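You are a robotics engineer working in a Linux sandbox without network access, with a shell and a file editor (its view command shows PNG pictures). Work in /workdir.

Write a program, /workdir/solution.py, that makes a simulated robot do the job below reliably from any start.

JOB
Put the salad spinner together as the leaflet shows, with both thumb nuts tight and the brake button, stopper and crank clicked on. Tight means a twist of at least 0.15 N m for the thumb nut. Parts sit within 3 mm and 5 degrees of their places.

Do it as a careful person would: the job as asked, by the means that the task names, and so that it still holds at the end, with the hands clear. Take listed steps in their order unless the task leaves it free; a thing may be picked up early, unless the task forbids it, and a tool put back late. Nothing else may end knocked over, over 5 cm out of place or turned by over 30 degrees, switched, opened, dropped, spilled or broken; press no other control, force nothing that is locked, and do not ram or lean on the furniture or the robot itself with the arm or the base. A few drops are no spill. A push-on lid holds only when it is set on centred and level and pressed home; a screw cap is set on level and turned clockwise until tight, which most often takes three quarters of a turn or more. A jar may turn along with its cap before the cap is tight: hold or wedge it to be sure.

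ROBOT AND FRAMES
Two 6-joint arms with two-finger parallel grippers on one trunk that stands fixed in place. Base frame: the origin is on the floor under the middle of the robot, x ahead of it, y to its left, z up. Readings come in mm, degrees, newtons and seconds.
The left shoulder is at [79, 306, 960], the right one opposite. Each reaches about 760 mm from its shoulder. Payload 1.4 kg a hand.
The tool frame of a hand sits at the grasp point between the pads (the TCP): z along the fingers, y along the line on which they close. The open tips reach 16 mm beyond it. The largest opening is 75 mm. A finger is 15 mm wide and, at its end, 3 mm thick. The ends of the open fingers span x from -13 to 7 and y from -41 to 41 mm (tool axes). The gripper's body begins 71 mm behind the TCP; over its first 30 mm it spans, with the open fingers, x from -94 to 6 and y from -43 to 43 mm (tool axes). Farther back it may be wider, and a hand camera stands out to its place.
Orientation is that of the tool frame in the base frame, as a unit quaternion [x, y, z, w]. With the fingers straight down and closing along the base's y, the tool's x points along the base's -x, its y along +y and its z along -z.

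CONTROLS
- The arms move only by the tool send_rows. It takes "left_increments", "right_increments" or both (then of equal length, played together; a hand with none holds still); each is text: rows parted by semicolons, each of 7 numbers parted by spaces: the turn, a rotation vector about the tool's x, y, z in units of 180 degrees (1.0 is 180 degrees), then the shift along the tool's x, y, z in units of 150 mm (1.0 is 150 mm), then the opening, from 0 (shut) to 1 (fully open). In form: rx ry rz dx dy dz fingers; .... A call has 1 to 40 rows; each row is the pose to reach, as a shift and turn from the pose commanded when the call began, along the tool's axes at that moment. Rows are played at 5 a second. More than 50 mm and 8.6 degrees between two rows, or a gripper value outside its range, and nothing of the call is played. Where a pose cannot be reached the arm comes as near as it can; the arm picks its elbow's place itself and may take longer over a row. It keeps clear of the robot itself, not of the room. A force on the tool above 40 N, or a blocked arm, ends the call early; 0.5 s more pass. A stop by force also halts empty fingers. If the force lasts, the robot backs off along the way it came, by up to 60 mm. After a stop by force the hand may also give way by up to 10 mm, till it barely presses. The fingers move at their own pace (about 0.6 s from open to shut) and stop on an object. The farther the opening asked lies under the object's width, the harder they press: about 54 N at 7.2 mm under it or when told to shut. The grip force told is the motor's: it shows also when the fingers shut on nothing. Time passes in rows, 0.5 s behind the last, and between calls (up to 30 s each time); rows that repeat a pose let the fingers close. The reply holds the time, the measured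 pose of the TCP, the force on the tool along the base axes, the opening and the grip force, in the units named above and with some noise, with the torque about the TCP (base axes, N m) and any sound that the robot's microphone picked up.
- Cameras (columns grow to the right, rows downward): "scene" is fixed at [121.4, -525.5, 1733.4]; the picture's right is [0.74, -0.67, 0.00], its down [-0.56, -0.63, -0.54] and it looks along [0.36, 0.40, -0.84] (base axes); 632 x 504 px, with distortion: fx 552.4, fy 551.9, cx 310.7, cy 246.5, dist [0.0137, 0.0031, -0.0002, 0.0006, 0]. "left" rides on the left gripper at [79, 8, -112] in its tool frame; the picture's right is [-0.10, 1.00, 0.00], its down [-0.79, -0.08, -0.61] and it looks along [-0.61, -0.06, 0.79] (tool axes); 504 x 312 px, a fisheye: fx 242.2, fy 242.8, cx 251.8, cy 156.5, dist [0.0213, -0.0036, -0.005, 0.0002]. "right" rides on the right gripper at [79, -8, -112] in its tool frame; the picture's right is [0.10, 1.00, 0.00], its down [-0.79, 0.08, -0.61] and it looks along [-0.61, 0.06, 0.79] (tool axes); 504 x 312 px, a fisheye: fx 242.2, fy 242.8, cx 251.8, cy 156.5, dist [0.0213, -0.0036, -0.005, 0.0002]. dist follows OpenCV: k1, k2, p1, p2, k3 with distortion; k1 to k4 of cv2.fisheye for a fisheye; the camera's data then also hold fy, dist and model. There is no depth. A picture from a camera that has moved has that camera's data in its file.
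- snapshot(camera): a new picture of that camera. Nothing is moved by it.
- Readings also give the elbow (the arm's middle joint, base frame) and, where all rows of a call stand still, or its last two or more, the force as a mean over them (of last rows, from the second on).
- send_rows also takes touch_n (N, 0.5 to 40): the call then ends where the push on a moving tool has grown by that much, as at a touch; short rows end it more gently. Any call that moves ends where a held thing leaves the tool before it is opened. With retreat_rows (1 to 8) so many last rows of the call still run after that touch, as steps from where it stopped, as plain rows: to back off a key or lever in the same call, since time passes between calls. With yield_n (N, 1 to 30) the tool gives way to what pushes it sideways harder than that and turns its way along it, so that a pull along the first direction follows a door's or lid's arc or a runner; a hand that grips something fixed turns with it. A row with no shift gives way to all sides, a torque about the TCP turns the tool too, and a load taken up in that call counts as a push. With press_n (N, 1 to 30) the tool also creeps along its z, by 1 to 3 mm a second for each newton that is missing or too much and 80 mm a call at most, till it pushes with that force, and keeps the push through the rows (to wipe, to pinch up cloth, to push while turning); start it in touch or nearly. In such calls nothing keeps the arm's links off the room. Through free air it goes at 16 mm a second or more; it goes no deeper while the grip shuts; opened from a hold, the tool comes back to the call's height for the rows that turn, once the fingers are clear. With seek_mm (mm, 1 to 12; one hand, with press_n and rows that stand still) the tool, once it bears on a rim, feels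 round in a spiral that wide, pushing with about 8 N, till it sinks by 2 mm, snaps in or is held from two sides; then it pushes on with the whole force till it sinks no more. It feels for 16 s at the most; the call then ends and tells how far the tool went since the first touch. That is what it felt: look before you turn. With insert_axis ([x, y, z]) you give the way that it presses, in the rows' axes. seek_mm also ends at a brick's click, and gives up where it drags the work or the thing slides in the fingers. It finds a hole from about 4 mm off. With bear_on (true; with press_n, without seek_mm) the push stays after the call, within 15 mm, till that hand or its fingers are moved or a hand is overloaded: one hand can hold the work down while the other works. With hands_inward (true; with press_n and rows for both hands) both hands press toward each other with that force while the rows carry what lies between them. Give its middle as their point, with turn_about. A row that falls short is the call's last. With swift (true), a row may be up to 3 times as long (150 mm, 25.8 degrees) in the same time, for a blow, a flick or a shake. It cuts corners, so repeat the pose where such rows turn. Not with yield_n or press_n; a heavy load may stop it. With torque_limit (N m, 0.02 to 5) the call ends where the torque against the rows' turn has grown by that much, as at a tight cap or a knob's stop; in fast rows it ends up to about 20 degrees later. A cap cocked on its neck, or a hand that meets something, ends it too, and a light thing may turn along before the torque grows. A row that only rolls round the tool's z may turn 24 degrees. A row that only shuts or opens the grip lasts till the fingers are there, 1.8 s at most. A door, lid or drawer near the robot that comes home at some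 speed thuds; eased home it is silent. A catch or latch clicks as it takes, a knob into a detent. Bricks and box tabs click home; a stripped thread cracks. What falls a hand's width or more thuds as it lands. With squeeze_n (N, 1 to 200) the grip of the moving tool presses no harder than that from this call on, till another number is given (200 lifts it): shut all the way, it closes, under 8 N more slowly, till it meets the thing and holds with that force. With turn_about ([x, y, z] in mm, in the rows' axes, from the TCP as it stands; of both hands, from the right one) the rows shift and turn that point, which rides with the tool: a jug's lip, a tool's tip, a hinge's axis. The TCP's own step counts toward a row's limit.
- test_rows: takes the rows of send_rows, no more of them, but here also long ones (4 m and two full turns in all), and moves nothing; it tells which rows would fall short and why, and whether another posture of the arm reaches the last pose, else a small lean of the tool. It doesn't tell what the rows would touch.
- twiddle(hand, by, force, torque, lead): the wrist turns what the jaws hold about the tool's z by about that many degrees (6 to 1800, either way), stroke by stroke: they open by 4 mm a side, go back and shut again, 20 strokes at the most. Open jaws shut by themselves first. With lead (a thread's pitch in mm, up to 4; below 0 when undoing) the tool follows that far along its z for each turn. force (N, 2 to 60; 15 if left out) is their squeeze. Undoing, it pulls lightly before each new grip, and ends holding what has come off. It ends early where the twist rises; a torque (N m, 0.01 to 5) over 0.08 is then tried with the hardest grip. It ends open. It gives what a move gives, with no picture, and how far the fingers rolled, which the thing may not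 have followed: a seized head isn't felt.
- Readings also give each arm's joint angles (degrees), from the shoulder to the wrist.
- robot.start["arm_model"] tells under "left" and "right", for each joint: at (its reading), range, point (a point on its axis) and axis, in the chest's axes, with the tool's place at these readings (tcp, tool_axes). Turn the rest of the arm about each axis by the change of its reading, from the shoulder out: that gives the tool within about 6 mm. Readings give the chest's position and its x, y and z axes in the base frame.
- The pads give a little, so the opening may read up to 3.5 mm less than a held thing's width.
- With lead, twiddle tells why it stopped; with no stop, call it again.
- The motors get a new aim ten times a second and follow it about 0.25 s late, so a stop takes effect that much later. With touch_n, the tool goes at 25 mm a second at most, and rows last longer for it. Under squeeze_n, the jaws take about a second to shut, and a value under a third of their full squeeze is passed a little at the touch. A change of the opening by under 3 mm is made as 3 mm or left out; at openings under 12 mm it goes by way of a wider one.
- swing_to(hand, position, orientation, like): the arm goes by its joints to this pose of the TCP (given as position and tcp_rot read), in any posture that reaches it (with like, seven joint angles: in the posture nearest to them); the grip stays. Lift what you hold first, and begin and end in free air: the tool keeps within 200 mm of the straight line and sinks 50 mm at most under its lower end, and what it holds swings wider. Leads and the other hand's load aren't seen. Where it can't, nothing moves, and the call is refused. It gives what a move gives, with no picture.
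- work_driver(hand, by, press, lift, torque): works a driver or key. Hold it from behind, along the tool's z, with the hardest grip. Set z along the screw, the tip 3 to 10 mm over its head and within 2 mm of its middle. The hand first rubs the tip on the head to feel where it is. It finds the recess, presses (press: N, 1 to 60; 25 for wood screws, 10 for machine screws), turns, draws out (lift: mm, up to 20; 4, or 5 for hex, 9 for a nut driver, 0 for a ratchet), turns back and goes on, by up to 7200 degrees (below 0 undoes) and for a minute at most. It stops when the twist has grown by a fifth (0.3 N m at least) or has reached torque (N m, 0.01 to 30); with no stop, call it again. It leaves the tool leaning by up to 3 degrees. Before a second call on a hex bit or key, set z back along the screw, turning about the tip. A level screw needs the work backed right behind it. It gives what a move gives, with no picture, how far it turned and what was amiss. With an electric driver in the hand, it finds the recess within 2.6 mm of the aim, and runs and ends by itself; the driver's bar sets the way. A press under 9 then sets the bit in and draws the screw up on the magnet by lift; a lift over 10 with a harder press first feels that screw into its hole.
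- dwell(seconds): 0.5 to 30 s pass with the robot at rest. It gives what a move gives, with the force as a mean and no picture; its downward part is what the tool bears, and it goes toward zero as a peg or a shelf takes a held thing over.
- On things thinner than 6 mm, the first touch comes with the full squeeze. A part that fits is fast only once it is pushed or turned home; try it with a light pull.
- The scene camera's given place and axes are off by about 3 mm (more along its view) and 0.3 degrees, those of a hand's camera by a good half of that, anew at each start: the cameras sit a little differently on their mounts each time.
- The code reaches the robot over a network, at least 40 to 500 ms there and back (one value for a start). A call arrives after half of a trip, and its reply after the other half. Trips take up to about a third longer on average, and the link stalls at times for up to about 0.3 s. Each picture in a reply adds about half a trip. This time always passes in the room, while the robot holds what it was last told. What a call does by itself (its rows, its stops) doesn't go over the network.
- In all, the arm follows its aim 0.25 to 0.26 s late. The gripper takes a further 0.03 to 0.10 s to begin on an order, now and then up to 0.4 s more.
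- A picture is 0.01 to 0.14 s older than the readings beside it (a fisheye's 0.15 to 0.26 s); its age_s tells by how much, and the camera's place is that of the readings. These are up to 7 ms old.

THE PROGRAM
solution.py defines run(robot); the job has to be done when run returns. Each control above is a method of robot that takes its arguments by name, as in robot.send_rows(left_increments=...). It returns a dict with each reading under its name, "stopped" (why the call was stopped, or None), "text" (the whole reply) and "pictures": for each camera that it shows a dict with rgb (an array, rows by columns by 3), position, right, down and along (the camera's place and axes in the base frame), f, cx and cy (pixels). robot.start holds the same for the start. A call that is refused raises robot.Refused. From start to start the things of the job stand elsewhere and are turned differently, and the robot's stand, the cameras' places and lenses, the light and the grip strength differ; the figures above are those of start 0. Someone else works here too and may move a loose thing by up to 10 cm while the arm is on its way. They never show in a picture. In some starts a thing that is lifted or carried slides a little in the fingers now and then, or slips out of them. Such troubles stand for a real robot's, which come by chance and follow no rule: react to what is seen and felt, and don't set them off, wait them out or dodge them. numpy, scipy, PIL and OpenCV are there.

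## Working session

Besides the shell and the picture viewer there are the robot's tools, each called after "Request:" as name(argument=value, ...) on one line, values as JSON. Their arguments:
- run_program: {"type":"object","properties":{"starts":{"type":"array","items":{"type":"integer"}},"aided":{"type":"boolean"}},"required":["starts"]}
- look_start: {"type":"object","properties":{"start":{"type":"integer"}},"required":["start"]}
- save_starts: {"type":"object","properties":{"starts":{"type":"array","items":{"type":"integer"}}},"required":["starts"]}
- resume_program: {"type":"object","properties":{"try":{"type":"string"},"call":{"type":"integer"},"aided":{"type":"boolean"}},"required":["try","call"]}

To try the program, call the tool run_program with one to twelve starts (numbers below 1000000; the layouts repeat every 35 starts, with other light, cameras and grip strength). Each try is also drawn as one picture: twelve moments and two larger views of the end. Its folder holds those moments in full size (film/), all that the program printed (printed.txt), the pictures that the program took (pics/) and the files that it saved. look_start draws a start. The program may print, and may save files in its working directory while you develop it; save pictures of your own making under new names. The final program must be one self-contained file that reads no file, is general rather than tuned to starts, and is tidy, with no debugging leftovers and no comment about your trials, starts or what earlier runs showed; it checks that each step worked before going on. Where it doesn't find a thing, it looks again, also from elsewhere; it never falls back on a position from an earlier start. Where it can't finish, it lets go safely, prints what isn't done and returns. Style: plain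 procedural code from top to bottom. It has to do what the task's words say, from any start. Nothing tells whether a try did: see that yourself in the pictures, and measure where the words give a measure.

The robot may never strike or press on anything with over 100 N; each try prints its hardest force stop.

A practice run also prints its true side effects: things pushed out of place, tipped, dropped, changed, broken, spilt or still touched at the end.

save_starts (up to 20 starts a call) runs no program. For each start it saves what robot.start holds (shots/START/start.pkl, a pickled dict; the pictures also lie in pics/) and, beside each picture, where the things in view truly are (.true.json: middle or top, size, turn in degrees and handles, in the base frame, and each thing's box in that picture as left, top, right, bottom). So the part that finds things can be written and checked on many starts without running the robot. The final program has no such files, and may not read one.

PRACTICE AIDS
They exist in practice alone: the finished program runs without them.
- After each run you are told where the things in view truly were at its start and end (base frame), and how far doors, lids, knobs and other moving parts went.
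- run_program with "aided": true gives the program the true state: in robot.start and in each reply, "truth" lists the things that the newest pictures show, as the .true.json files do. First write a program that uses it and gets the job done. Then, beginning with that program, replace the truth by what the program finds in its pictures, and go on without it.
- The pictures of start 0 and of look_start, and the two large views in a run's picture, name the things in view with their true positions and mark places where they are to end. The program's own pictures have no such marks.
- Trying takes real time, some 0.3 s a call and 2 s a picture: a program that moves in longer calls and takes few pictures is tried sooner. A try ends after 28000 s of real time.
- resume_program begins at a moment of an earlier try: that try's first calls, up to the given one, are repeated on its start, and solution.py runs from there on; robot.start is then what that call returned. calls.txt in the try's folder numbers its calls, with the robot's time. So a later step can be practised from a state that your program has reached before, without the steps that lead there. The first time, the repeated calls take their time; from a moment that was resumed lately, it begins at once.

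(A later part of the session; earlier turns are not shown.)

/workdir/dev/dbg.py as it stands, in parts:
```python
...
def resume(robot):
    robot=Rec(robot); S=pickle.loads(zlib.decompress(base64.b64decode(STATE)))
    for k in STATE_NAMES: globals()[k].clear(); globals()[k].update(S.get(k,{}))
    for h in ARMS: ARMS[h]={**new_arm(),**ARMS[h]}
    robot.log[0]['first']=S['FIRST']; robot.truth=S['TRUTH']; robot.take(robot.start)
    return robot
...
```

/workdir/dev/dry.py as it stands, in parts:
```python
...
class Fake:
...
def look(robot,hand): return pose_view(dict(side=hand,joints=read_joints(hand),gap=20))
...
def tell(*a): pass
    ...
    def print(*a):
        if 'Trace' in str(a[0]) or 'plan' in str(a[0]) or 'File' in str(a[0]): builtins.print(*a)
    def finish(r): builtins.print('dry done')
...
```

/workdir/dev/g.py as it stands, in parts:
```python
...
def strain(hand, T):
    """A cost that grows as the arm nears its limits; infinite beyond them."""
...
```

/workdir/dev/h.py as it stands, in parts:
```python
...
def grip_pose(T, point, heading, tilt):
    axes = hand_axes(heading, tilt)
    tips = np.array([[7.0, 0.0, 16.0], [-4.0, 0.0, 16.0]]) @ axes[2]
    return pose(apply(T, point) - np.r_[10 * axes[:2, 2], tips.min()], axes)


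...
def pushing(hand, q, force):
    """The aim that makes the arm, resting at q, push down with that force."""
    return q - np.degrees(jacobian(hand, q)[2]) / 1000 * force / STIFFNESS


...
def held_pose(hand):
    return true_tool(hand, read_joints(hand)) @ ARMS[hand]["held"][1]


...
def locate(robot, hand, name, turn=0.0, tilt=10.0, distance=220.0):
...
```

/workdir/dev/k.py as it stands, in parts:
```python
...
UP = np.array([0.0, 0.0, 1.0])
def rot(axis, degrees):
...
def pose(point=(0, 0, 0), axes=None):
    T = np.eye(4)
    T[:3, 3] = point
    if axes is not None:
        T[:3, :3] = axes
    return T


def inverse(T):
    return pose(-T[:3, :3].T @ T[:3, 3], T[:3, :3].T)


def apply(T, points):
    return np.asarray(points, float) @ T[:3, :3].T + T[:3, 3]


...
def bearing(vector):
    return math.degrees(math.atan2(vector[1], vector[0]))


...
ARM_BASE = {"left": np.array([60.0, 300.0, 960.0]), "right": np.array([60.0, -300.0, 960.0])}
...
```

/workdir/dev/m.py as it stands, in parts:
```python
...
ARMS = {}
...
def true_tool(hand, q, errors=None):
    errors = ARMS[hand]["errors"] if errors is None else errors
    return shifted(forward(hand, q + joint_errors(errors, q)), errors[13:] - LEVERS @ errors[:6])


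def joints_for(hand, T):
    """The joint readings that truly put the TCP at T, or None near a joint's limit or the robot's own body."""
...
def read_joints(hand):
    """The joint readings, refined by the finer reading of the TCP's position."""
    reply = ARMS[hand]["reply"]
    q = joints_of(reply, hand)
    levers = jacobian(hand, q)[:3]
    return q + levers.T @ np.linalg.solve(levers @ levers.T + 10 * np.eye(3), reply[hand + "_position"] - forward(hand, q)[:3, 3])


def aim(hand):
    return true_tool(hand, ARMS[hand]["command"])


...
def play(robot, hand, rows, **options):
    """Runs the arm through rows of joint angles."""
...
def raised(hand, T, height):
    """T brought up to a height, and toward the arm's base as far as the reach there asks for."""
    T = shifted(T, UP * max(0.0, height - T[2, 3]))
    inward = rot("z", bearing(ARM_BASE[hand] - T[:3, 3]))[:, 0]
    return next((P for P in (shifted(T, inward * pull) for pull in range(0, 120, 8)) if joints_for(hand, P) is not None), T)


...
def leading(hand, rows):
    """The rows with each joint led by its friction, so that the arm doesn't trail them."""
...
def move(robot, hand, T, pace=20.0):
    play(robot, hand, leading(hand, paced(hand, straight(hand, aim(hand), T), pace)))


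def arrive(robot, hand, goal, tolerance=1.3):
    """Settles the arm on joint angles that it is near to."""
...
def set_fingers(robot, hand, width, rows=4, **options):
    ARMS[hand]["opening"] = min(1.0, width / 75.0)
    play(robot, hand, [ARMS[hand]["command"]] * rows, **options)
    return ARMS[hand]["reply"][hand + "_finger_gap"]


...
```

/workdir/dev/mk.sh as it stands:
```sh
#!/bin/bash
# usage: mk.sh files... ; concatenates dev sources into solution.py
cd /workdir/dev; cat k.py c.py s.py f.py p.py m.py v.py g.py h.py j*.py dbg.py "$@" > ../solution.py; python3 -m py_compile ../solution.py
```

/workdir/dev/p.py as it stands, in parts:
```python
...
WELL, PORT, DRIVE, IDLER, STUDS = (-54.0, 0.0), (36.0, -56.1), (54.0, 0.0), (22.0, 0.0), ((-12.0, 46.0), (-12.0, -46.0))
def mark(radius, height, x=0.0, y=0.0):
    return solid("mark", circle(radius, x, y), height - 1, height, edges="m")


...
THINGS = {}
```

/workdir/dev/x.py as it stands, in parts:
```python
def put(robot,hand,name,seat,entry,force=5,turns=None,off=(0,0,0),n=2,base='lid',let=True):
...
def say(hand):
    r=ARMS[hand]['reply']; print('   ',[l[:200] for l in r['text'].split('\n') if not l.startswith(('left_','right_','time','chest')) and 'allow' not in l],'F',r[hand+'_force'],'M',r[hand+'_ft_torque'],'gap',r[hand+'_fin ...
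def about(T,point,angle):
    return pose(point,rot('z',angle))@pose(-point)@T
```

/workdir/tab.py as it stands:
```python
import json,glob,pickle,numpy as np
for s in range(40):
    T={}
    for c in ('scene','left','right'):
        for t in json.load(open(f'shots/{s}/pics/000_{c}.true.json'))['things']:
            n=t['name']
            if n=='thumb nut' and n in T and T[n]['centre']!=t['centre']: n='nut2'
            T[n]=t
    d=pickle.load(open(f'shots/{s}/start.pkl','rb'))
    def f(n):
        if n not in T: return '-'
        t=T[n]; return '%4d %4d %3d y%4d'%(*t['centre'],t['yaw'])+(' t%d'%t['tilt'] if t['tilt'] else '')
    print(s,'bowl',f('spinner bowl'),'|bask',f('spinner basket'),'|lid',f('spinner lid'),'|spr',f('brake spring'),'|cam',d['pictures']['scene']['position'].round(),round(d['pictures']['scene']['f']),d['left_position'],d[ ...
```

```bash
cd /workdir/dev; cat h.py x.py r2.py dbg.py res.py dry.py sol.py rep.py pics.py
```

```text
# ---------------------------------------------------------------- handling

def grip(point, width, turns=None, cost=0.0):
    """The fingertips go down to point, either side of a part so wide; turns lists the headings that suit it."""
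    return {"point": np.array(point, float), "width": width, "turns": turns, "cost": cost}


GRIPS = {
    "basket": [grip((0, 0, 55), 21)],
    "lid": [grip(WELL + (3,), 21.6)],
    "drive gear": [grip((0, 0, 16), 8)],
    "idler gear": [grip((0, 0, 2.5), 20)],
    "pinion": [grip((0, 0, 2.5), 21, range(30, 360, 60))],
    "cover": [grip((x, 0, 5), 55.6, (0, 180)) for x in (20, 35, 50)],
    "first nut": [grip((0, 0, 18), 24.3)],
    "spring": [grip((0, 0, 15), 11)],
    "button": [grip((0, 0, 9), 28)],
    "stopper": [grip((0, 0, 10), 21.4)],
    "crank": [grip((0, 0, 3), 52.4, (0, 180))],
}
GRIPS["second nut"] = GRIPS["first nut"]


def grip_pose(T, point, heading, tilt):
    axes = hand_axes(heading, tilt)
    tips = np.array([[7.0, 0.0, 16.0], [-4.0, 0.0, 16.0]]) @ axes[2]
    return pose(apply(T, point) - np.r_[10 * axes[:2, 2], tips.min()], axes)


def pose_cost(hand, name, T, width):
    cost = strain(hand, T) + strain(hand, shifted(T, UP * 45)) / 2
    return cost + max(0.0, 7 - clearance(T, width, [name, "bowl"])) ** 2 / 2 if cost < 60 else math.inf


def plan_carry(hand, name, goals):
    """The best grip on a part and the best of its goals, with the TCP's pose on the part."""
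    T, choices = THINGS[name], []
    yaw = bearing(T[:3, 0])
    for choice in GRIPS[name]:
        ahead = bearing(apply(T, choice["point"]) - ARM_BASE[hand])
        for heading in ahead + np.arange(-90, 91, 15) if choice["turns"] is None else yaw + np.array(choice["turns"]):
            for tilt in (-8, 0, 8, 16, 24, 32, 40):
                tool = grip_pose(T, choice["point"], heading, tilt)
                hold = inverse(T) @ tool
                for goal in goals:
                    choices.append((choice["cost"] + (tilt / 16) ** 2 + 1.5 * (strain(hand, tool) + strain(hand, goal @ hold)),
                                    len(choices), choice, hold, goal))
    best = (math.inf,)
    for bound, number, choice, hold, goal in sorted(choices)[:150]:
        if bound < best[0] + 3:
            cost = bound - 1.5 * (strain(hand, T @ hold) + strain(hand, goal @ hold))
            cost += pose_cost(hand, name, T @ hold, choice["width"] + 16) + pose_cost(hand, name, goal @ hold, choice["width"] + 8)
            best = min(best, (cost, number, choice, hold, goal))
    if best[0] == math.inf:
        raise Trouble("the %s hand can't carry the %s there" % (hand, name))
    print('plan',name,'cost %.1f'%best[0],'q',joints_for(hand,T@best[3]).round(),joints_for(hand,best[4]@best[3]).round(),'tilt %.0f'%np.degrees(np.arccos(-best[3][2,2])))  #D
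    return best[2:]


def turned_goals(T, step=15):
    return [T @ pose(axes=rot("z", turn)) for turn in range(0, 360, step)]


def pushing(hand, q, force):
    """The aim that makes the arm, resting at q, push down with that force."""
    return q - np.degrees(jacobian(hand, q)[2]) / 1000 * force / STIFFNESS


def pick(robot, hand, name, choice, hold):
    arm = ARMS[hand]
    arm["opening"] = min(1.0, (choice["width"] + 22) / 75)
    for height in (50, 25):
        above = THINGS[name] @ hold
        go(robot, hand, shifted(above, UP * height))
        if name == "spring":
            look(robot, hand)
            continue
        seen = sight(look(robot, hand), name)
        if seen is None:
            raise Trouble("the %s isn't where it was" % name)
        print('pick look',name,'q%.2f'%seen['quality'],difference(seen['pose'],THINGS[name]).round(1))  #D
        THINGS[name] = upright(seen["pose"])
    T = THINGS[name] @ hold
    move(robot, hand, T, 8.0)
    print('landed',difference(true_tool(hand,read_joints(hand)),T).round(1))  #D
    arrive(robot, hand, straight(hand, T, T)[0])
    gap = set_fingers(robot, hand, 0, 6)
    arm["held"] = (name, inverse(true_tool(hand, read_joints(hand))) @ THINGS[name])
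    print('gap',gap,'moved',difference(true_tool(hand,read_joints(hand)),T).round(1))  #D
    del THINGS[name]
    move(robot, hand, raised(hand, T, T[2, 3] + 50), 8.0)
    see_held(look(robot, hand))


def see_held(view):
    """Measures how the part sits in the hand."""
    arm = ARMS[view["side"]]
    name, place = arm["held"]
    guess, eye = view["tool"] @ place, view["camera"]
    line = guess[:3, 3] - eye[:3, 3]
    across = np.cross(line, UP) / np.linalg.norm(np.cross(line, UP))
    ways = np.column_stack([across, np.cross(across, line) / np.linalg.norm(line), line / np.linalg.norm(line)])
    spread = [2, 2, 2 if name in LARGE else 0.01, 1.5, 1.5, 4 if PARTS[name]["marker"] else 0.01]
    x, covariance, quality = fit(view, PARTS[name]["solids"], lambda x: inverse(eye) @ nudged(guess, np.r_[ways @ x[:3], x[3:]]), spread, (6, 4, 3, 2, 2), [])
    seen = {"pose": nudged(guess, np.r_[ways @ x[:3], x[3:]]), "quality": quality, "covariance": covariance}
    print('held',name,'q%.2f'%seen['quality'],x.round(1))  #D
    if seen["quality"] > 0.5:
        arm["held"] = (name, inverse(view["tool"]) @ seen["pose"])
    return seen


def release(robot, hand, slack=10.0):
    arm = ARMS[hand]
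    play(robot, hand, [read_joints(hand) - arm["sag"]] * 3)
    name, place = arm["held"]
    THINGS[name], arm["held"] = upright(true_tool(hand, read_joints(hand)) @ place), None
    set_fingers(robot, hand, arm["reply"][hand + "_finger_gap"] + slack)
    move(robot, hand, raised(hand, aim(hand), aim(hand)[2, 3] + 45), 10.0)


def held_pose(hand):
    return true_tool(hand, read_joints(hand)) @ ARMS[hand]["held"][1]


def press(robot, hand, force, count=6, size=1.2):
    """Pushes down from where the hand is, shaking, so that friction holds nothing back."""
    q = read_joints(hand) - ARMS[hand]["sag"]
    shakes = np.repeat(size * (-1) ** np.arange(count), 2)
    play(robot, hand, [pushing(hand, q, force * min(1.0, (k + 1) / 4)) + SHAKE * shake * [1, 0.4, 0.4, 1, 1, 1]
                       for k, shake in enumerate(shakes)] + [pushing(hand, q, force)] * 2)


def line_up(robot, hand, goal, height=7.0):
    """Brings the held part to where a turn of the shoulder alone lowers it on to goal; returns that turn."""
    arm = ARMS[hand]
    T = goal @ inverse(arm["held"][1])
    q = straight(hand, T, T)[0]
    q[1] += height / jacobian(hand, q)[2, 1]
    move(robot, hand, true_tool(hand, q), 12.0)
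    arrive(robot, hand, q, 2.5)
    for attempt in range(6):
        now = read_joints(hand)
        here = true_tool(hand, now) @ arm["held"][1]
        levers = np.column_stack([difference(true_tool(hand, now + 0.01 * unit) @ arm["held"][1], here) / 0.01 for unit in np.eye(6)])
        miss = difference(goal, here)
        step = np.linalg.solve(levers[np.ix_([0, 1, 2, 5], [1, 3, 4, 5])], miss[[0, 1, 2, 5]])
        off = miss[:2] - levers[:2, 1] * miss[2] / levers[2, 1]
        print('  off',off.round(2),miss[2:].round(1))  #D
        if np.linalg.norm(off) < 0.3 + 0.05 * attempt or attempt == 5:
            return miss[2] / levers[2, 1]
        play(robot, hand, settling(np.r_[arm["command"][:3], now[3:] + step[1:]], WRIST, 1.4, 8))


def lower(robot, hand, goal, entry):
    turn = line_up(robot, hand, shifted(goal, UP * entry))
    q = np.r_[ARMS[hand]["command"][:1], read_joints(hand)[1], ARMS[hand]["command"][2:]]
    play(robot, hand, [q + [0, lead, 0, 0, 0, 0] for lead in np.linspace(1.0, turn + FRICTION[1] + 0.6, 10)])
    print('lowered',difference(held_pose(hand),goal).round(1),ARMS[hand]['reply'][hand+'_force'])  #D


def locate(robot, hand, name, turn=0.0, tilt=10.0, distance=220.0):
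    point = apply(THINGS[name], (0, -20, 60) if name == "bowl" else PARTS[name]["seed"])
    go(robot, hand, viewpoint(hand, point, turn, tilt, distance, [name, "basket"] if name == "bowl" else [name]))
    seen = sight(look(robot, hand), name)
    if seen is None:
        raise Trouble("the %s isn't where it was" % name)
    print('locate',name,'q%.2f'%seen['quality'],difference(seen['pose'],THINGS[name]).round(1))  #D
    THINGS[name] = upright(seen["pose"])
def put(robot,hand,name,seat,entry,force=5,turns=None,off=(0,0,0),n=2,base='lid',let=True):
    goals=[THINGS[base]@seat@pose(axes=rot('z',t)) for t in (turns if turns is not None else range(0,360,15))]
    choice,hold,goal=plan_carry(hand,name,goals); seat=inverse(THINGS[base])@goal
    pick(robot,hand,name,choice,hold); tell(robot,name); robot.mark(name+' held')
    for h in (entry+40,entry+14):
        T=shifted(THINGS[base]@seat@inverse(ARMS[hand]['held'][1]),UP*h)
        go(robot,hand,T) if h==entry+40 else move(robot,hand,T)
        v=look(robot,hand)
        if name!='spring': see_held(v)
        s=name!='lid' and sight(v,base); print(base,s and (round(s['quality'],2),difference(s['pose'],THINGS[base]).round(1)))
        if s: THINGS[base]=s['pose']
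    goal=shifted(THINGS[base]@seat,off)
    lower(robot,hand,goal,entry)
    look(robot,hand); tell(robot,name)
    for k in range(n):
        press(robot,hand,force); print('pressed',difference(held_pose(hand),goal).round(1),ARMS[hand]['reply'][hand+'_force'],sounds(hand))
    if let: leave(robot,hand,name,goal)
    return goal
def sounds(hand): return [l for l in ARMS[hand]['reply']['text'].split('\n') if 'sound' in l or 'heard' in l or 'click' in l]
def leave(robot,hand,name,goal):
    release(robot,hand)
    v=look(robot,hand); tell(robot,name); s=name!='spring' and sight(v,name); print(s and (s['quality'],difference(s['pose'],goal).round(1)))
    robot.mark(name)
def begin(robot):
        start_arms(robot)
        sightings = []
        views = survey(robot, "right", sightings) + survey(robot, "left", sightings)
        for view in views:
            pose_view(view)
        for hand in SIDE:
            for name in SIDE[hand]:
                if name not in LARGE:
                    found=[(s['quality'],s['pose']) for v in views if v['side']==hand for s in search_picture(v,name) if all(np.linalg.norm((s['pose']-T)[:2,3])>20 for T in THINGS.values())]
                    if found: THINGS[name]=upright(max(found,key=lambda f:f[0])[1])
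        t=robot.truth['brake spring']; THINGS['spring']=pose(t['centre'][:2]+t['foot_top_z'][:1])
        versus(robot); robot.mark('survey')
def say(hand):
    r=ARMS[hand]['reply']; print('   ',[l[:200] for l in r['text'].split('\n') if not l.startswith(('left_','right_','time','chest')) and 'allow' not in l],'F',r[hand+'_force'],'M',r[hand+'_ft_torque'],'gap',r[hand+'_finger_gap'],'z',r[hand+'_position'][2])
def about(T,point,angle):
    return pose(point,rot('z',angle))@pose(-point)@T
def run(robot):
    robot = resume(robot)
    try:
        hand='right'; locate(robot,hand,'lid',0,10,220); arm=ARMS[hand]
        goal=put(robot,hand,'first nut',pose(STUDS[1]+(4.5,)),12,let=False,n=1)
        tip=held_pose(hand)[2,3]+18
        for k in range(14):
            play(robot, hand, [read_joints(hand) - arm["sag"]] * 2)
            set_fingers(robot,hand,36,3); arm['held']=None
            stud=pose(apply(THINGS['lid'],STUDS[1]+(0,))); stud[2,3]=tip
            ahead=bearing(stud[:3,3]-ARM_BASE[hand])
            here=aim(hand); h0=bearing(-here[:3,0]); t0=np.degrees(np.arccos(-here[2,2]))
            n=int(abs(wrap(ahead+70-h0))/7)+2
            rows=[joints_for(hand,grip_pose(stud,(0,0,0),h0+wrap(ahead+70-h0)*s,t0+(4-t0)*s)) for s in np.linspace(0,1,n)[1:]]
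            play(robot,hand,leading(hand,[q-arm['sag'] for q in rows]))
            v=look(robot,hand); s=sight(v,'lid'); print('lid',round(s['quality'],2),difference(s['pose'],THINGS['lid']).round(1)); THINGS['lid']=s['pose']; tell(robot,'nutB','lid')
            stud=pose(apply(THINGS['lid'],STUDS[1]+(0,))); stud[2,3]=tip
            T=grip_pose(stud,(0,0,0),ahead+70,4)
            arrive(robot,hand,joints_for(hand,T),1.5)
            set_fingers(robot,hand,0,5,squeeze_n=25)
            T=true_tool(hand,read_joints(hand)); z0=T[2,3]
            way=[joints_for(hand,about(T,stud[:3,3],-a))-arm['sag'] for a in np.arange(0,141,5)]
            rows=leading(hand,way)[:-1]
            rows=[pushing(hand,q,6*min(1,(i+1)/3)) for i,q in enumerate(rows)]
            try: play(robot,hand,rows,torque_limit=0.25)
            except Trouble: pass
            d=difference(true_tool(hand,read_joints(hand)),about(T,stud[:3,3],-140)); print(k,'end',d.round(1)); say(hand)
            tip+=d[2]*0.0-0.3
            if arm['reply']['stopped'] and k>1:
                look(robot,hand); tell(robot,'nutB','lid')
                cnt=arm['cnt']=arm.get('cnt',0)+1
                if cnt>1: break
    except Exception:
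        print(traceback.format_exc()[-700:])
    finish(robot)
import pickle, time, copy, traceback, base64, zlib
np.set_printoptions(precision=2, suppress=True, linewidth=200, legacy='1.25')
class Rec:
    """development wrapper: logs every call"""
    def __init__(s,robot):
        s.r=robot; s.Refused=robot.Refused; s.start=robot.start; s.log=[dict(name='start',args={},reply=robot.start)]; s.truth={}; s.take(robot.start)
    def take(s,rep):
        for t in rep.get('truth',[]):
            n=t['name']
            if n=='thumb nut':
                old=[k for k in ('nutA','nutB') if k in s.truth]
                d=[np.linalg.norm(np.array(s.truth[k]['centre'])-t['centre']) for k in old]
                n=old[int(np.argmin(d))] if old and (len(old)==2 or min(d)<30) else ('nutA','nutB')[len(old)]
            s.truth[n]=t
    def __getattr__(s,n):
        f=getattr(s.r,n)
        def g(**k):
            rep=f(**k); s.log.append(dict(name=n,args=k,reply=rep)); s.take(rep); return rep
        return g
    def note(s,**k): s.log[-1].setdefault('note',{}).update(k)
    def mark(s,tag):
        s.note(state=copy.deepcopy({k:globals()[k] for k in STATE_NAMES}),tag=tag,truth=copy.deepcopy(s.truth)); print('==',tag,'call',len(s.log)-1+s.log[0].get('first',0),'t',max((a['reply'] or {}).get('time',0) for a in ARMS.values()))
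    def save(s):
        if not getattr(builtins,'REPLAY',False): pickle.dump(s.log,open('log.pkl','wb'))
STATE_NAMES=['ARMS','THINGS']
DEBUG=[]
def robot_debug(view,name,quality):
    if DEBUG: DEBUG[0](view,name,quality)
TRUE_NAMES={'bowl':'spinner bowl','basket':'spinner basket','lid':'spinner lid','pinion':'yellow pinion','idler gear':'blue idler gear','drive gear':'white drive gear','cover':'gear cover','spring':'brake spring','crank':'crank wheel','button':'brake button','stopper':'rinse stopper','left tray':'first spinner tray','right tray':'second spinner tray'}
CENTRES={'bowl':(0,-6.3,0),'lid':(0,-6.3,-11),'cover':(27,0,0)}
def versus(robot,names=None):
    out=[]
    for n,T in THINGS.items():
        if names and n not in names: continue
        c=apply(T,CENTRES.get(n,(0,0,0)))
        C=[robot.truth[k] for k in ([TRUE_NAMES[n]] if n in TRUE_NAMES else ['nutA','nutB']) if k in robot.truth]
        if not C: out.append(n+' ?'); continue
        t=min(C,key=lambda t:np.linalg.norm(np.array(t['centre'])-c))
        out.append('%s %s%s'%(n,(c-np.r_[t['centre'][:2],t['foot_top_z'][0]]).round(1),' y%.1f'%wrap(bearing(T[:3,0])-t.get('yaw',0)) if PARTS[n]['marker'] or 'tray' in n else ''))
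    print('vs truth:','; '.join(out))
import builtins,sys
OUT=[]
def print(*a,**k):
    OUT.append(' '.join(str(x) for x in a))
    if getattr(builtins,'ECHO',False): builtins.print(*a)
def finish(robot):
    robot.save()
    if not getattr(builtins,'REPLAY',False): open('out.txt','w').write('\n'.join(OUT)+'\n')
    builtins.print(OUT[-1][-200:])

def resume(robot):
    robot=Rec(robot); S=pickle.loads(zlib.decompress(base64.b64decode(STATE)))
    for k in STATE_NAMES: globals()[k].clear(); globals()[k].update(S.get(k,{}))
    for h in ARMS: ARMS[h]={**new_arm(),**ARMS[h]}
    robot.log[0]['first']=S['FIRST']; robot.truth=S['TRUTH']; robot.take(robot.start)
    return robot
def tell(robot,*names):
    for n in names:
        t=robot.truth.get(TRUE_NAMES.get(n,n))
        if t: print('  true',n,t['centre'],'yaw',t.get('yaw'),'tilt',t.get('tilt'),t['foot_top_z'])
"""res.py RUN TAG : writes st.py holding the state marked TAG in that run, prints the call number"""
import sys,glob,pickle,zlib,base64
d=glob.glob('/workdir/runs/'+sys.argv[1]+'*')[0]
L=pickle.load(open(d+'/log.pkl','rb'))
for i,e in enumerate(L):
    n=e.get('note',{})
    if n.get('tag')==sys.argv[2]:
        S=n['state']; first=L[0].get('first',0)
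        for a in S['ARMS'].values(): a['reply']={k:v for k,v in a['reply'].items() if k not in('pictures','truth','text')}
        S['FIRST']=first+i; S['TRUTH']=n.get('truth',{})
        open('/workdir/dev/st.py','w').write('STATE=%r\n'%base64.b64encode(zlib.compress(pickle.dumps(S))))
        print(d.split('/')[-1],'call',first+i)
"""dry run of a run file against a perfect fake robot: python3 dry.py st.py r2.py"""
exec(open('/workdir/dev/sol.py').read())
class Fake:
    class Refused(Exception): pass
    def __init__(s):
        s.q={h:ARMS[h]['command'] if ARMS[h]['command'] is not None else solve_joints(h,rest_pose(h)) for h in ARMS}; s.gap={h:75. for h in ARMS}; s.t=0; s.start=s.reply()
    def reply(s):
        r=dict(stopped=None,time=s.t,text='')
        for h,q in s.q.items():
            q=q+[0,.17,.17,0,0,0]; side=1 if h=='right' else -1
            r[h+'_joint angles']=[side*q[0],q[1],0,q[2]+90,q[3]+90,90-side*q[4],-side*q[5]]; r[h+'_position']=list(forward(h,q)[:3,3]); r[h+'_finger_gap']=s.gap[h]; r[h+'_force']=[0,0,0]; r[h+'_ft_torque']=[0,0,0]
        return r
    def send_rows(s,**k):
        for h in ARMS:
            if h+'_increments' in k:
                rows=[np.array(r.split(),float) for r in k[h+'_increments'].split(';')]; r=rows[-1]; s.t+=.5+.2*len(rows)
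                s.q[h]=solve_joints(h,forward(h,s.q[h])@pose(r[3:6]*150,turn_matrix(r[:3]*180))); s.gap[h]=max(20,r[6]*75)
        return s.reply()
    def swing_to(s,hand,position,orientation):
        s.q[hand]=solve_joints(hand,pose(position,Rotation.from_quat(orientation).as_matrix())); return s.reply()
def look(robot,hand): return pose_view(dict(side=hand,joints=read_joints(hand),gap=20))
def sighting(view,name,guess,spread,reaches=None): return dict(pose=guess,covariance=np.eye(6),quality=1.,view=view,name=name)
def sight(view,name,shift=6): return sighting(view,name,THINGS[name],0)
def tell(*a): pass
def see_held(view): pass
Fake.twiddle=lambda s,**k: s.reply()
def versus(*a): pass
if __name__=='__main__':
    for f in sys.argv[1:]: exec(compile(open(f).read(),f,'exec'))
    S=pickle.loads(zlib.decompress(base64.b64decode(STATE)))
    for h in ARMS: ARMS[h].update(S['ARMS'][h])
    def print(*a):
        if 'Trace' in str(a[0]) or 'plan' in str(a[0]) or 'File' in str(a[0]): builtins.print(*a)
    def finish(r): builtins.print('dry done')
    run(Fake())
import os,sys
D=os.path.dirname(os.path.abspath(__file__))
import glob
for f in ['k.py','c.py','s.py','f.py','p.py','m.py','v.py','g.py','h.py']+sorted(os.path.basename(x) for x in glob.glob(D+'/j*.py'))+['dbg.py']:
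    exec(compile(open(D+'/'+f).read(),f,'exec'))
del print
for h in ('left','right'): ARMS[h]=new_arm()
_s=open(D+'/lib.py').read(); exec(_s[_s.index('def draw'):_s.index('def rectify')])
builtins.REPLAY=True
class Replay:
    class Refused(Exception): pass
    def __init__(s,path,first=0):
        s.log=pickle.load(open(glob.glob('/workdir/runs/'+path)[0]+'/log.pkl','rb')); s.i=first; s.start=s.log[first]['reply']
    def __getattr__(s,n):
        def f(**k):
            s.i+=1
            if s.i>=len(s.log) or s.log[s.i]['name']!=n: raise EOFError('replay diverged at %d: %s'%(s.i,n))
            return s.log[s.i]['reply']
        return f
def reset():
    THINGS.clear()
    for h in ('left','right'): ARMS[h]=new_arm()
def logged_views(log):
    """all views of a log, posed by the present calibration"""
    V=[]; gap={}
    for i,e in enumerate(log):
        for h in ARMS: gap[h]=e['reply'].get(h+'_finger_gap',gap.get(h))
        if e['name']=='snapshot':
            h=e['args']['camera']; p=e['reply']['pictures'][h]
            V.append(pose_view(dict(picture=p,image=balanced(p['rgb']),side=h,joints=solve_joints(h,camera_pose(p)@inverse(MOUNT[h])),gap=gap[h],call=i,truth=e['reply'].get('truth'))))
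    return V
def true_pose(robot,n):
    t=robot.truth[TRUE_NAMES[n]]; R=rot('z',t['yaw']); return pose(np.r_[t['centre'][:2],t['foot_top_z'][0]],R)@pose(-np.array(CENTRES.get(n,(0,0,0)),float))
def load_run(name):
    d=glob.glob('/workdir/runs/'+name+'*')[0]; L=pickle.load(open(d+'/log.pkl','rb'))
    S=next((e['note']['state'] for e in L if 'state' in e.get('note',{})),None); reset()
    if S is None: S=pickle.loads(zlib.decompress(base64.b64decode(eval(next(l for l in open(d+'/solution.py') if l.startswith('STATE='))[6:]))))
    for h in ARMS: ARMS[h].update(S['ARMS'][h])
    return L
def truth_pose(view,n):
    t=min((t for t in view['truth'] if t['name']==TRUE_NAMES.get(n,'thumb nut')),key=lambda t:np.linalg.norm(t['centre']-view['tool'][:3,3]),default=None)
    return t and pose(np.r_[t['centre'][:2],t['foot_top_z'][0]],rot('z',t['yaw']))@pose(-np.array(CENTRES.get(n,(0,0,0)),float))
from sol import *
d=glob.glob('/workdir/runs/'+sys.argv[1]+'*')[0]; L=pickle.load(open(d+'/log.pkl','rb')); f=L[0].get('first',0)
for i in range(int(sys.argv[2])-f,min(len(L),int(sys.argv[3])+1-f)):
    e=L[i]; r=e['reply']; n=e.get('note',{})
    if e['name']=='snapshot': continue
    h=n.get('hand') or e['args'].get('hand') or ('left' if 'left_increments' in e['args'] else 'right')
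    extra=[l for l in r['text'].split('\n') if not l.startswith(('left_','right_','time','chest'))]
    print(i+f,e['name'][:5],'q',joints_of(r,h).round(1),'q-cmd',(joints_of(r,h)-n['cmd']).round(1) if 'cmd' in n else '','p',r[h+'_position'],'F',r[h+'_force'],'M',r[h+'_ft_torque'],'gap',r[h+'_finger_gap'],*extra)
import sys,glob,cv2,numpy as np
d=glob.glob('/workdir/runs/'+sys.argv[1]+'*')[0]; sel=eval(sys.argv[2]); cols=int(sys.argv[3]) if len(sys.argv)>3 else 3
F=sorted(f for f in glob.glob(d+'/pics/*.png') if not f.split('/')[-1].startswith('000'))
F=F[sel] if isinstance(sel,slice) else [f for f in F if int(f.split('/')[-1].split('_')[0]) in sel]
box=eval(sys.argv[4]) if len(sys.argv)>4 else (0,0,504,240,1)
I=[]
for f in F:
    im=cv2.imread(f)[box[1]:box[3],box[0]:box[2]][::-1,::-1].copy(); im=cv2.resize(im,None,fx=box[4],fy=box[4],interpolation=cv2.INTER_CUBIC); cv2.putText(im,f.split('/')[-1][:5],(2,12),0,.45,(0,255,255)); I.append(im)
while len(I)%cols: I.append(I[0]*0)
cv2.imwrite('/tmp/a.png',np.vstack([np.hstack(I[i:i+cols]) for i in range(0,len(I),cols)]))
```

```bash
cd /workdir; ls; ls start0/pics; ls runs | tail -30; ls shots | head -50; python3 tab.py | head -50
```

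```text
__pycache__
dev
pics
runs
shots
solution.py
start0
tab.py
000_left.json
000_left.png
000_right.json
000_right.png
000_scene.json
000_scene.png
006_start17
007_start17
008_start0
008_start17
008_start31
009_start0
009_start17
009_start31
010_start0
010_start31
011_start0
011_start10
011_start18
011_start26
011_start31
011_start6
012_start33
013_start33
014_start33
015_start33
016_start33
017_start33
018_start33
019_start33
019_start9
020_start9
021_start33
022_start33
023_start33
024_start33
0
1
10
11
12
13
14
15
16
17
18
19
2
20
21
22
23
24
25
26
27
28
29
3
30
31
32
33
34
35
36
37
38
39
4
5
6
7
8
9
0 bowl  457 -131 790 y 178 |bask  624  194 792 y -92 |lid  608 -388 758 y -97 |spr  620 -186 753 y  48 |cam [ 121. -526. 1733.] 552 [300.4, 392.2, 974.3] [199.9, -515.0, 976.9] ['first spinner tray']
1 bowl  429   49 790 y-107 |bask  477  388 792 y -87 |lid  484 -235 758 y -73 |spr  493  -90 753 y -99 |cam [  36.  852. 1209.] 687 [294.1, 157.4, 1018.5] [311.5, -113.8, 978.2] ['second spinner tray', 'first spinner tray']
2 bowl  561  -20 790 y  66 |bask  563  349 792 y -91 |lid  622 -284 758 y -92 |spr  413  -71 753 y-175 |cam [ 100.  837. 1113.] 662 [315.6, 108.4, 978.3] [249.8, -479.7, 1001.4] ['first spinner tray']
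3 bowl  426  -79 790 y -74 |bask  496  295 792 y -90 |lid  491 -312 758 y -86 |spr  301 -245 753 y 167 |cam [  -8.  749. 1197.] 643 [268.9, 44.8, 1010.3] [329.9, -215.4, 977.8] ['second spinner tray', 'first spinner tray']
4 bowl  412  -34 790 y  86 |bask  561  309 792 y -87 |lid  541 -272 758 y -84 |spr  363 -158 753 y-103 |cam [ 125.  675. 1468.] 687 [313.1, 108.7, 978.5] [356.2, -229.9, 977.6] ['second spinner tray', 'first spinner tray']
5 bowl  487   -5 790 y -89 |bask  484  327 792 y -86 |lid  500 -301 758 y -91 |spr  446 -120 753 y 105 |cam [ 128.  854. 1217.] 643 [252.6, 100.9, 1012.9] [292.8, -157.4, 976.3] ['second spinner tray', 'first spinner tray']
6 bowl  417    7 790 y -70 |bask  546  345 792 y -90 |lid  566 -237 758 y -84 |spr  416 -196 757 y  53 |cam [-312.  541. 1804.] 687 [309.3, 120.6, 978.7] [256.5, -473.8, 1008.7] ['first spinner tray', 'second spinner tray']
7 bowl  536  -24 790 y -91 |bask  529  322 792 y -94 |lid  524 -306 758 y -89 |spr  354  -94 753 y -55 |cam [ 246. -204. 1875.] 583 [278.3, 433.7, 975.1] [240.3, -486.3, 975.2] ['first spinner tray', 'second spinner tray']
8 bowl  524 -144 790 y -92 |bask  565  217 792 y -93 |lid  523 -374 758 y -90 |spr  390 -204 753 y  62 |cam [-2.000e+00 -1.790e+02  2.177e+03] 671 [301.0, 391.9, 974.7] [316.1, -235.2, 996.9] ['second spinner tray', 'first spinner tray', 'green napkin']
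9 bowl  402 -107 790 y -85 |bask  442  225 792 y -92 |lid  416 -380 758 y -86 |spr  439 -225 753 y-116 |cam [  98.  735. 1230.] 687 [272.2, 16.3, 979.3] [279.8, -333.5, 976.8] ['second spinner tray', 'first spinner tray']
10 bowl  524   35 790 y 115 |bask  576  403 792 y -90 |lid  598 -206 758 y -85 |spr  400 -109 753 y -32 |cam [ 358. -560. 1699.] 507 [297.8, 149.8, 1012.2] [268.6, -457.2, 974.3] ['first spinner tray', 'second spinner tray']
11 bowl  476  -17 790 y -88 |bask  491  320 792 y -93 |lid  500 -237 758 y -94 |spr  329  -84 753 y 144 |cam [  57. -116. 2178.] 687 [260.7, 74.7, 1016.1] [284.6, -172.4, 1016.8] ['second spinner tray', 'first spinner tray']
12 bowl  517   16 790 y-153 |bask  520  383 792 y -88 |lid  539 -249 758 y -87 |spr  355  -98 753 y-105 |cam [ 312.  940. 1346.] 591 [306.7, 127.6, 977.9] [260.7, -470.0, 974.1] ['first spinner tray', 'second spinner tray']
13 bowl  439  -28 790 y  17 |bask  432  330 792 y -88 |lid  449 -287 758 y -93 |spr  306 -211 757 y-120 |cam [ 449.  782. 1545.] 545 [261.8, 81.4, 1010.3] [280.7, -179.9, 1020.4] ['second spinner tray', 'first spinner tray']
14 bowl  555  -72 790 y -78 |bask  565  260 792 y -88 |lid  608 -370 758 y-101 |spr  447 -207 753 y -85 |cam [ 212.  724. 1406.] 626 [261.4, 71.3, 979.7] [336.7, -203.1, 976.4] ['first spinner tray', 'second spinner tray']
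15 bowl  471   -9 790 y  90 |bask  516  328 792 y -89 |lid  518 -276 758 y -91 |spr  471 -146 753 y 140 |cam [-698. 1684. 1803.] 687 [309.3, 121.3, 978.5] [289.4, -166.2, 977.2] ['first spinner tray', 'second spinner tray']
16 bowl  411  -64 790 y -87 |bask  538  282 792 y -93 |lid  525 -320 758 y -90 |spr  586 -153 753 y 161 |cam [-693. 1612. 1764.] 687 [270.9, 32.2, 979.5] [324.7, -222.3, 977.8] ['second spinner tray', 'first spinner tray']
17 bowl  371  -36 790 y -17 |bask  446  345 792 y -90 |lid  464 -277 758 y -88 |spr  278 -183 753 y-123 |cam [  79.  875. 1212.] 687 [260.4, 74.1, 979.7] [295.3, -154.7, 977.7] ['second spinner tray', 'first spinner tray']
18 bowl  427 -169 790 y 172 |bask  417  204 792 y -91 |lid  472 -394 758 y -92 |spr  288 -267 753 y  84 |cam [ 120.  746. 1219.] 687 [272.4, 8.3, 981.0] [333.9, -301.1, 1009.0] ['first spinner tray', 'second spinner tray', 'salad spinner leaflet']
19 bowl  478 -144 790 y -90 |bask  514  174 792 y -86 |lid  523 -454 758 y -88 |spr  377 -276 753 y-158 |cam [  89.  718. 1874.] 680 [273.0, 3.0, 980.0] [175.8, -527.4, 975.1] ['first spinner tray', 'second spinner tray']
20 bowl  447 -109 790 y  18 |bask  463  256 792 y -90 |lid  498 -388 758 y -95 |spr  299 -326 753 y  24 |cam [ -42.  386. 1626.] 594 [272.1, 26.4, 979.4] [321.1, -271.7, 977.7] ['second spinner tray', 'first spinner tray']
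21 bowl  456  -85 790 y 165 |bask  496  245 792 y -90 |lid  494 -366 758 y -88 |spr  461 -223 753 y-150 |cam [ 394.  704. 1477.] 588 [272.9, 4.9, 980.8] [324.7, -224.9, 977.7] ['second spinner tray', 'first spinner tray']
22 bowl  533   -6 790 y 102 |bask  614  335 792 y -91 |lid  581 -288 758 y -88 |spr  409 -213 753 y  66 |cam [ 273. -103. 1883.] 497 [275.0, 443.2, 975.1] [248.7, -480.3, 975.1] ['second spinner tray', 'first spinner tray']
23 bowl  471   -5 790 y -84 |bask  516  315 792 y -89 |lid  511 -268 758 y -98 |spr  515 -124 753 y   5 |cam [ 145.  816. 1156.] 687 [304.9, 132.9, 977.0] [306.1, -133.7, 1002.1] ['first spinner tray', 'second spinner tray']
24 bowl  406   -7 790 y  -7 |bask  475  345 792 y -86 |lid  521 -274 758 y-103 |spr  303 -177 753 y-122 |cam [  20.    4. 1489.] 256 [304.8, 131.5, 1009.1] [248.7, -107.8, 1023.0] ['first spinner tray', 'second spinner tray']
25 bowl  536  -18 790 y -97 |bask  560  363 792 y -88 |lid  611 -267 758 y -97 |spr  454 -189 753 y -68 |cam [ 425. -576. 1725.] 493 [315.8, 101.9, 978.9] [253.9, -473.9, 974.6] ['first spinner tray', 'second spinner tray']
26 bowl  430 -146 790 y -87 |bask  411  236 792 y -88 |lid  438 -375 758 y -84 |spr  254 -222 753 y  33 |cam [-152.  653. 1190.] 687 [269.4, -13.2, 978.5] [323.0, -323.0, 977.1] ['second spinner tray', 'first spinner tray']
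27 bowl  580   41 790 y  83 |bask  572  397 792 y -88 |lid  601 -240 758 y -90 |spr  450  -20 753 y -94 |cam [ 115.  190. 2197.] 644 [303.7, 134.2, 978.4] [267.4, -461.8, 976.4] ['first spinner tray', 'second spinner tray']
28 bowl  514   54 790 y -89 |bask  556  369 792 y -90 |lid  542 -197 758 y -83 |spr  368  -60 753 y 108 |cam [ 170.  916. 1841.] 687 [260.5, 470.2, 993.7] [267.6, -456.6, 1023.8] ['first spinner tray', 'second spinner tray']
29 bowl  408 -146 790 y  65 |bask  469  197 792 y -90 |lid  480 -395 758 y -78 |spr - |cam [-214.  560. 1804.] 687 [272.7, 1.8, 980.9] [177.0, -529.3, 1023.1] ['first spinner tray', 'second spinner tray']
30 bowl  372  -15 790 y-113 |bask  489  340 792 y -88 |lid  504 -268 758 y -81 |spr  551  -81 753 y -74 |cam [ 215.  898. 1148.] 648 [262.1, 79.3, 1009.8] [286.1, -171.7, 1001.0] ['second spinner tray', 'first spinner tray']
31 bowl  598   43 790 y  76 |bask  583  399 792 y -89 |lid  597 -210 758 y -76 |spr  422  -35 753 y  81 |cam [ 127.  981. 1750.] 687 [260.6, 469.8, 974.0] [264.7, -457.0, 974.0] ['first spinner tray', 'second spinner tray']
32 bowl  466  -53 790 y   0 |bask  546  295 792 y -90 |lid  513 -333 758 y -79 |spr  434 -194 753 y  -1 |cam [  13.  805. 1109.] 687 [287.2, 418.3, 975.5] [314.8, -237.1, 977.3] ['second spinner tray', 'first spinner tray']
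33 bowl  386  -59 790 y -95 |bask  460  267 792 y -91 |lid  449 -284 758 y -85 |spr  257 -209 753 y-109 |cam [  -6.  765. 1065.] 687 [266.6, 59.7, 978.4] [308.2, -245.8, 976.7] ['second spinner tray', 'first spinner tray']
34 bowl  464   -1 790 y 112 |bask  568  343 792 y -92 |lid  586 -247 758 y -91 |spr  438 -212 757 y -48 |cam [  62.  875. 1143.] 687 [317.3, 110.8, 977.6] [255.5, -476.1, 1015.3] ['first spinner tray', 'second spinner tray']
35 bowl  457 -131 790 y 178 |bask  624  194 792 y -92 |lid  608 -388 758 y -97 |spr  620 -186 753 y  48 |cam [ 424.  684. 1563.] 580 [300.6, 391.8, 976.1] [200.1, -515.5, 977.1] ['first spinner tray']
36 bowl  429   49 790 y-107 |bask  477  388 792 y -87 |lid  484 -235 758 y -73 |spr  493  -90 753 y -99 |cam [  25. -433. 1686.] 514 [262.5, 462.0, 978.1] [312.5, -115.2, 978.1] ['first spinner tray', 'second spinner tray', 'green napkin']
37 bowl  561  -20 790 y  66 |bask  562  349 792 y -91 |lid  622 -283 758 y -92 |spr  413  -71 753 y-175 |cam [ 319. -296. 1849.] 643 [259.2, 82.7, 1006.5] [250.3, -479.6, 981.3] ['first spinner tray', 'second spinner tray']
38 bowl  426  -79 790 y -74 |bask  496  295 792 y -90 |lid  491 -312 758 y -86 |spr  301 -245 753 y 167 |cam [   4.  767. 1158.] 662 [264.3, 59.9, 980.3] [337.4, -294.1, 977.5] ['second spinner tray', 'first spinner tray']
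39 bowl  412  -34 790 y  86 |bask  561  309 792 y -87 |lid  541 -272 758 y -84 |spr  363 -158 753 y-103 |cam [  69. -175. 2178.] 687 [282.8, 434.4, 976.3] [295.4, -153.7, 977.2] ['second spinner tray', 'first spinner tray']
```

```bash
cd /workdir; ls pics
```

```text
(no output)
```

View /workdir/start0/pics/000_scene.png

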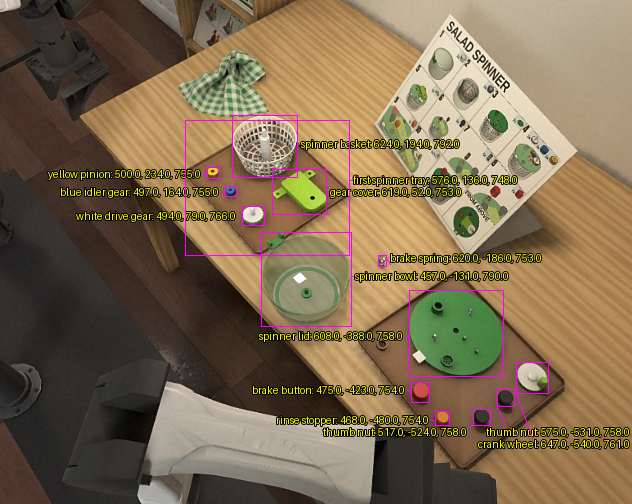

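```bash
cd /workdir/dev; tail -42 ../runs/024_start33/out.txt | cut -c1-220; ls ../runs/024_start33; cat ../runs/024_start33/printed.txt | cut -c1-300
```

```text
  arrive [0.5 1.1 2.2]
  arrive [-0.2  0.  -0.9]
7 end [ 0.9 -1.7 -1.9 -0.   0.1  0.3]
    [] F [2.3, 0.7, 6.6] M [0.09, 0.09, 0.04] gap 23.8 z 877.3
lid 0.67 [-1.   0.9 -0.5 -0.5 -0.8 -1. ]
  true nutB [413.0, -51.0, 856.0] yaw -77.0 tilt 0 [842.0, 870.0]
  true lid [452.0, -67.0, 838.0] yaw -96.0 tilt 0 [824.0, 852.0]
  arrive [1.  0.3 1.7]
  arrive [-0.8 -0.1 -2.2]
  arrive [0.2 0.4 1.1]
8 end [ 2.5 -2.8 -1.8 -0.5 -0.3  0.3]
    [] F [2.5, 0.4, 5.1] M [0.16, -0.03, 0.05] gap 23.8 z 879.1
lid 0.75 [ 1.4 -0.8  0.4  0.6  0.8  0.7]
  true nutB [413.0, -51.0, 855.0] yaw 144.0 tilt 0 [841.0, 869.0]
  true lid [452.0, -67.0, 838.0] yaw -96.0 tilt 0 [824.0, 852.0]
  arrive [ 0.  -0.1  1. ]
9 end [ 1.2 -2.2 -1.9 -0.3  0.3  0.7]
    [] F [1.7, 0.6, 5.8] M [0.2, -0.17, 0.05] gap 23.5 z 878.5
lid 0.68 [-1.5  0.9 -0.3 -0.7 -0.4 -0.8]
  true nutB [414.0, -51.0, 855.0] yaw 4.0 tilt 0 [841.0, 869.0]
  true lid [452.0, -67.0, 838.0] yaw -96.0 tilt 0 [824.0, 852.0]
  arrive [ 0.1 -1.  -0.7]
10 end [ 2.6 -3.3 -1.7 -0.7 -0.3  0.3]
    [] F [0.5, -0.2, 3.9] M [0.22, -0.11, 0.08] gap 23.5 z 876.8
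lid 0.7 [-0.1 -0.5 -0.   0.1 -0.3 -0.4]
  true nutB [413.0, -51.0, 855.0] yaw -136.0 tilt 0 [841.0, 869.0]
  true lid [452.0, -67.0, 838.0] yaw -96.0 tilt 0 [824.0, 852.0]
  arrive [ 0.3 -0.6  0.5]
11 end [ 1.9 -2.7 -1.7 -0.6 -0.3  0.3]
    [] F [2.8, 0.5, 6.2] M [0.04, 0.05, 0.04] gap 23.8 z 877.6
lid 0.7 [-0.3  1.   0.3 -0.2  0.   0.2]
  true nutB [413.0, -51.0, 854.0] yaw 85.0 tilt 0 [840.0, 868.0]
  true lid [451.0, -67.0, 838.0] yaw -96.0 tilt 0 [824.0, 852.0]
  arrive [-0.3  0.5  0. ]
12 end [ 2.2 -2.9 -1.3 -0.5  0.   0.3]
    [] F [1.6, -1.9, 5.6] M [0.29, -0.17, 0.07] gap 23.8 z 877.1
lid 0.72 [ 0.  -0.9 -0.   0.3 -0.1 -0.3]
  true nutB [413.0, -50.0, 854.0] yaw -54.0 tilt 0 [840.0, 868.0]
  true lid [451.0, -67.0, 838.0] yaw -96.0 tilt 0 [824.0, 852.0]
  arrive [-0.2  0.3 -0.6]
13 end [ 1.8 -2.7 -1.6 -0.6 -0.3  0.1]
    [] F [1.6, 0.5, 4.5] M [0.13, 0.03, 0.08] gap 23.8 z 876.0
calls.txt
film
film.png
log.pkl
out.txt
pics
printed.txt
solution.py
    [] F [1.6, 0.5, 4.5] M [0.13, 0.03, 0.08] gap 23.8 z 876.0
```

```bash
cd /workdir/dev; cat > r2.py <<'EOF'
def stroke_way(hand, T, centre, most=180):
    way = []
    for angle in range(0, most + 1, 5):
        P = about(T, centre, -angle)
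        if strain(hand, P) > 9:
            break
        way.append(joints_for(hand, P) - ARMS[hand]["sag"])
    return way
def run(robot):
    robot = resume(robot)
    try:
        hand='right'; locate(robot,hand,'lid',0,10,220); arm=ARMS[hand]
        goal=put(robot,hand,'first nut',pose(STUDS[1]+(4.5,)),12,let=False,n=1)
        centre=held_pose(hand)[:3,3]+UP*18; cnt=0
        for k in range(24):
            play(robot, hand, [read_joints(hand) - arm["sag"]] * 2)
            set_fingers(robot,hand,36,3); arm['held']=None
            ahead=bearing(centre-ARM_BASE[hand])
            here=aim(hand); h0=bearing(-here[:3,0]); t0=np.degrees(np.arccos(-here[2,2]))
            d=(ahead+85-h0+90)%360-90
            rows=[joints_for(hand,grip_pose(pose(centre),(0,0,0),h0+d*s,t0+(2-t0)*s)) for s in np.linspace(0,1,int(abs(d)/7)+2)[1:]]
            play(robot,hand,leading(hand,[q-arm['sag'] for q in rows]))
            arrive(robot,hand,rows[-1],1.5)
            if k>9: look(robot,hand); tell(robot,'nutB','bowl'); robot.mark('s%d'%k)
            set_fingers(robot,hand,0,5,squeeze_n=20)
            T=true_tool(hand,read_joints(hand))
            way=stroke_way(hand,T,centre)
            rows=[pushing(hand,q,7*min(1,(i+1)/3)) for i,q in enumerate(leading(hand,way)[:-1])]
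            try: play(robot,hand,rows,torque_limit=0.25)
            except Trouble: pass
            D=true_tool(hand,read_joints(hand))@inverse(T); a=bearing(D[:3,0])
            c=np.linalg.solve(np.eye(2)-rot('z',a)[:2,:2],(apply(D,centre)-rot('z',a)@centre)[:2]) if abs(a)>60 else centre[:2]
            print(k,'planned',len(way)*5-5,'turned %.0f'%a,'centre',(c-centre[:2]).round(1),'dz %.1f'%(apply(D,centre)-centre)[2]); say(hand)
            centre[:2]+=0.6*(c-centre[:2]); centre[2]=max(centre[2]-0.45,THINGS['lid'][2,3]+22.5)
            if arm['reply']['stopped'] and k>1:
                cnt+=1
                if cnt>3: break
        play(robot, hand, [read_joints(hand) - arm["sag"]] * 2)
        set_fingers(robot,hand,36,3); look(robot,hand); tell(robot,'nutB','bowl')
        move(robot,hand,raised(hand,aim(hand),aim(hand)[2,3]+50)); robot.mark('nut')
    except Exception:
        print(traceback.format_exc()[-700:])
    finish(robot)
EOF
./mk.sh st.py x.py r2.py; python3 dry.py st.py x.py r2.py
```

```text
plan first nut cost 0.5 q [-24.  32.  21. -63.   0.  -1.] [ 34.  39. -15. -33.  -4. -33.] tilt 8
dry done
```

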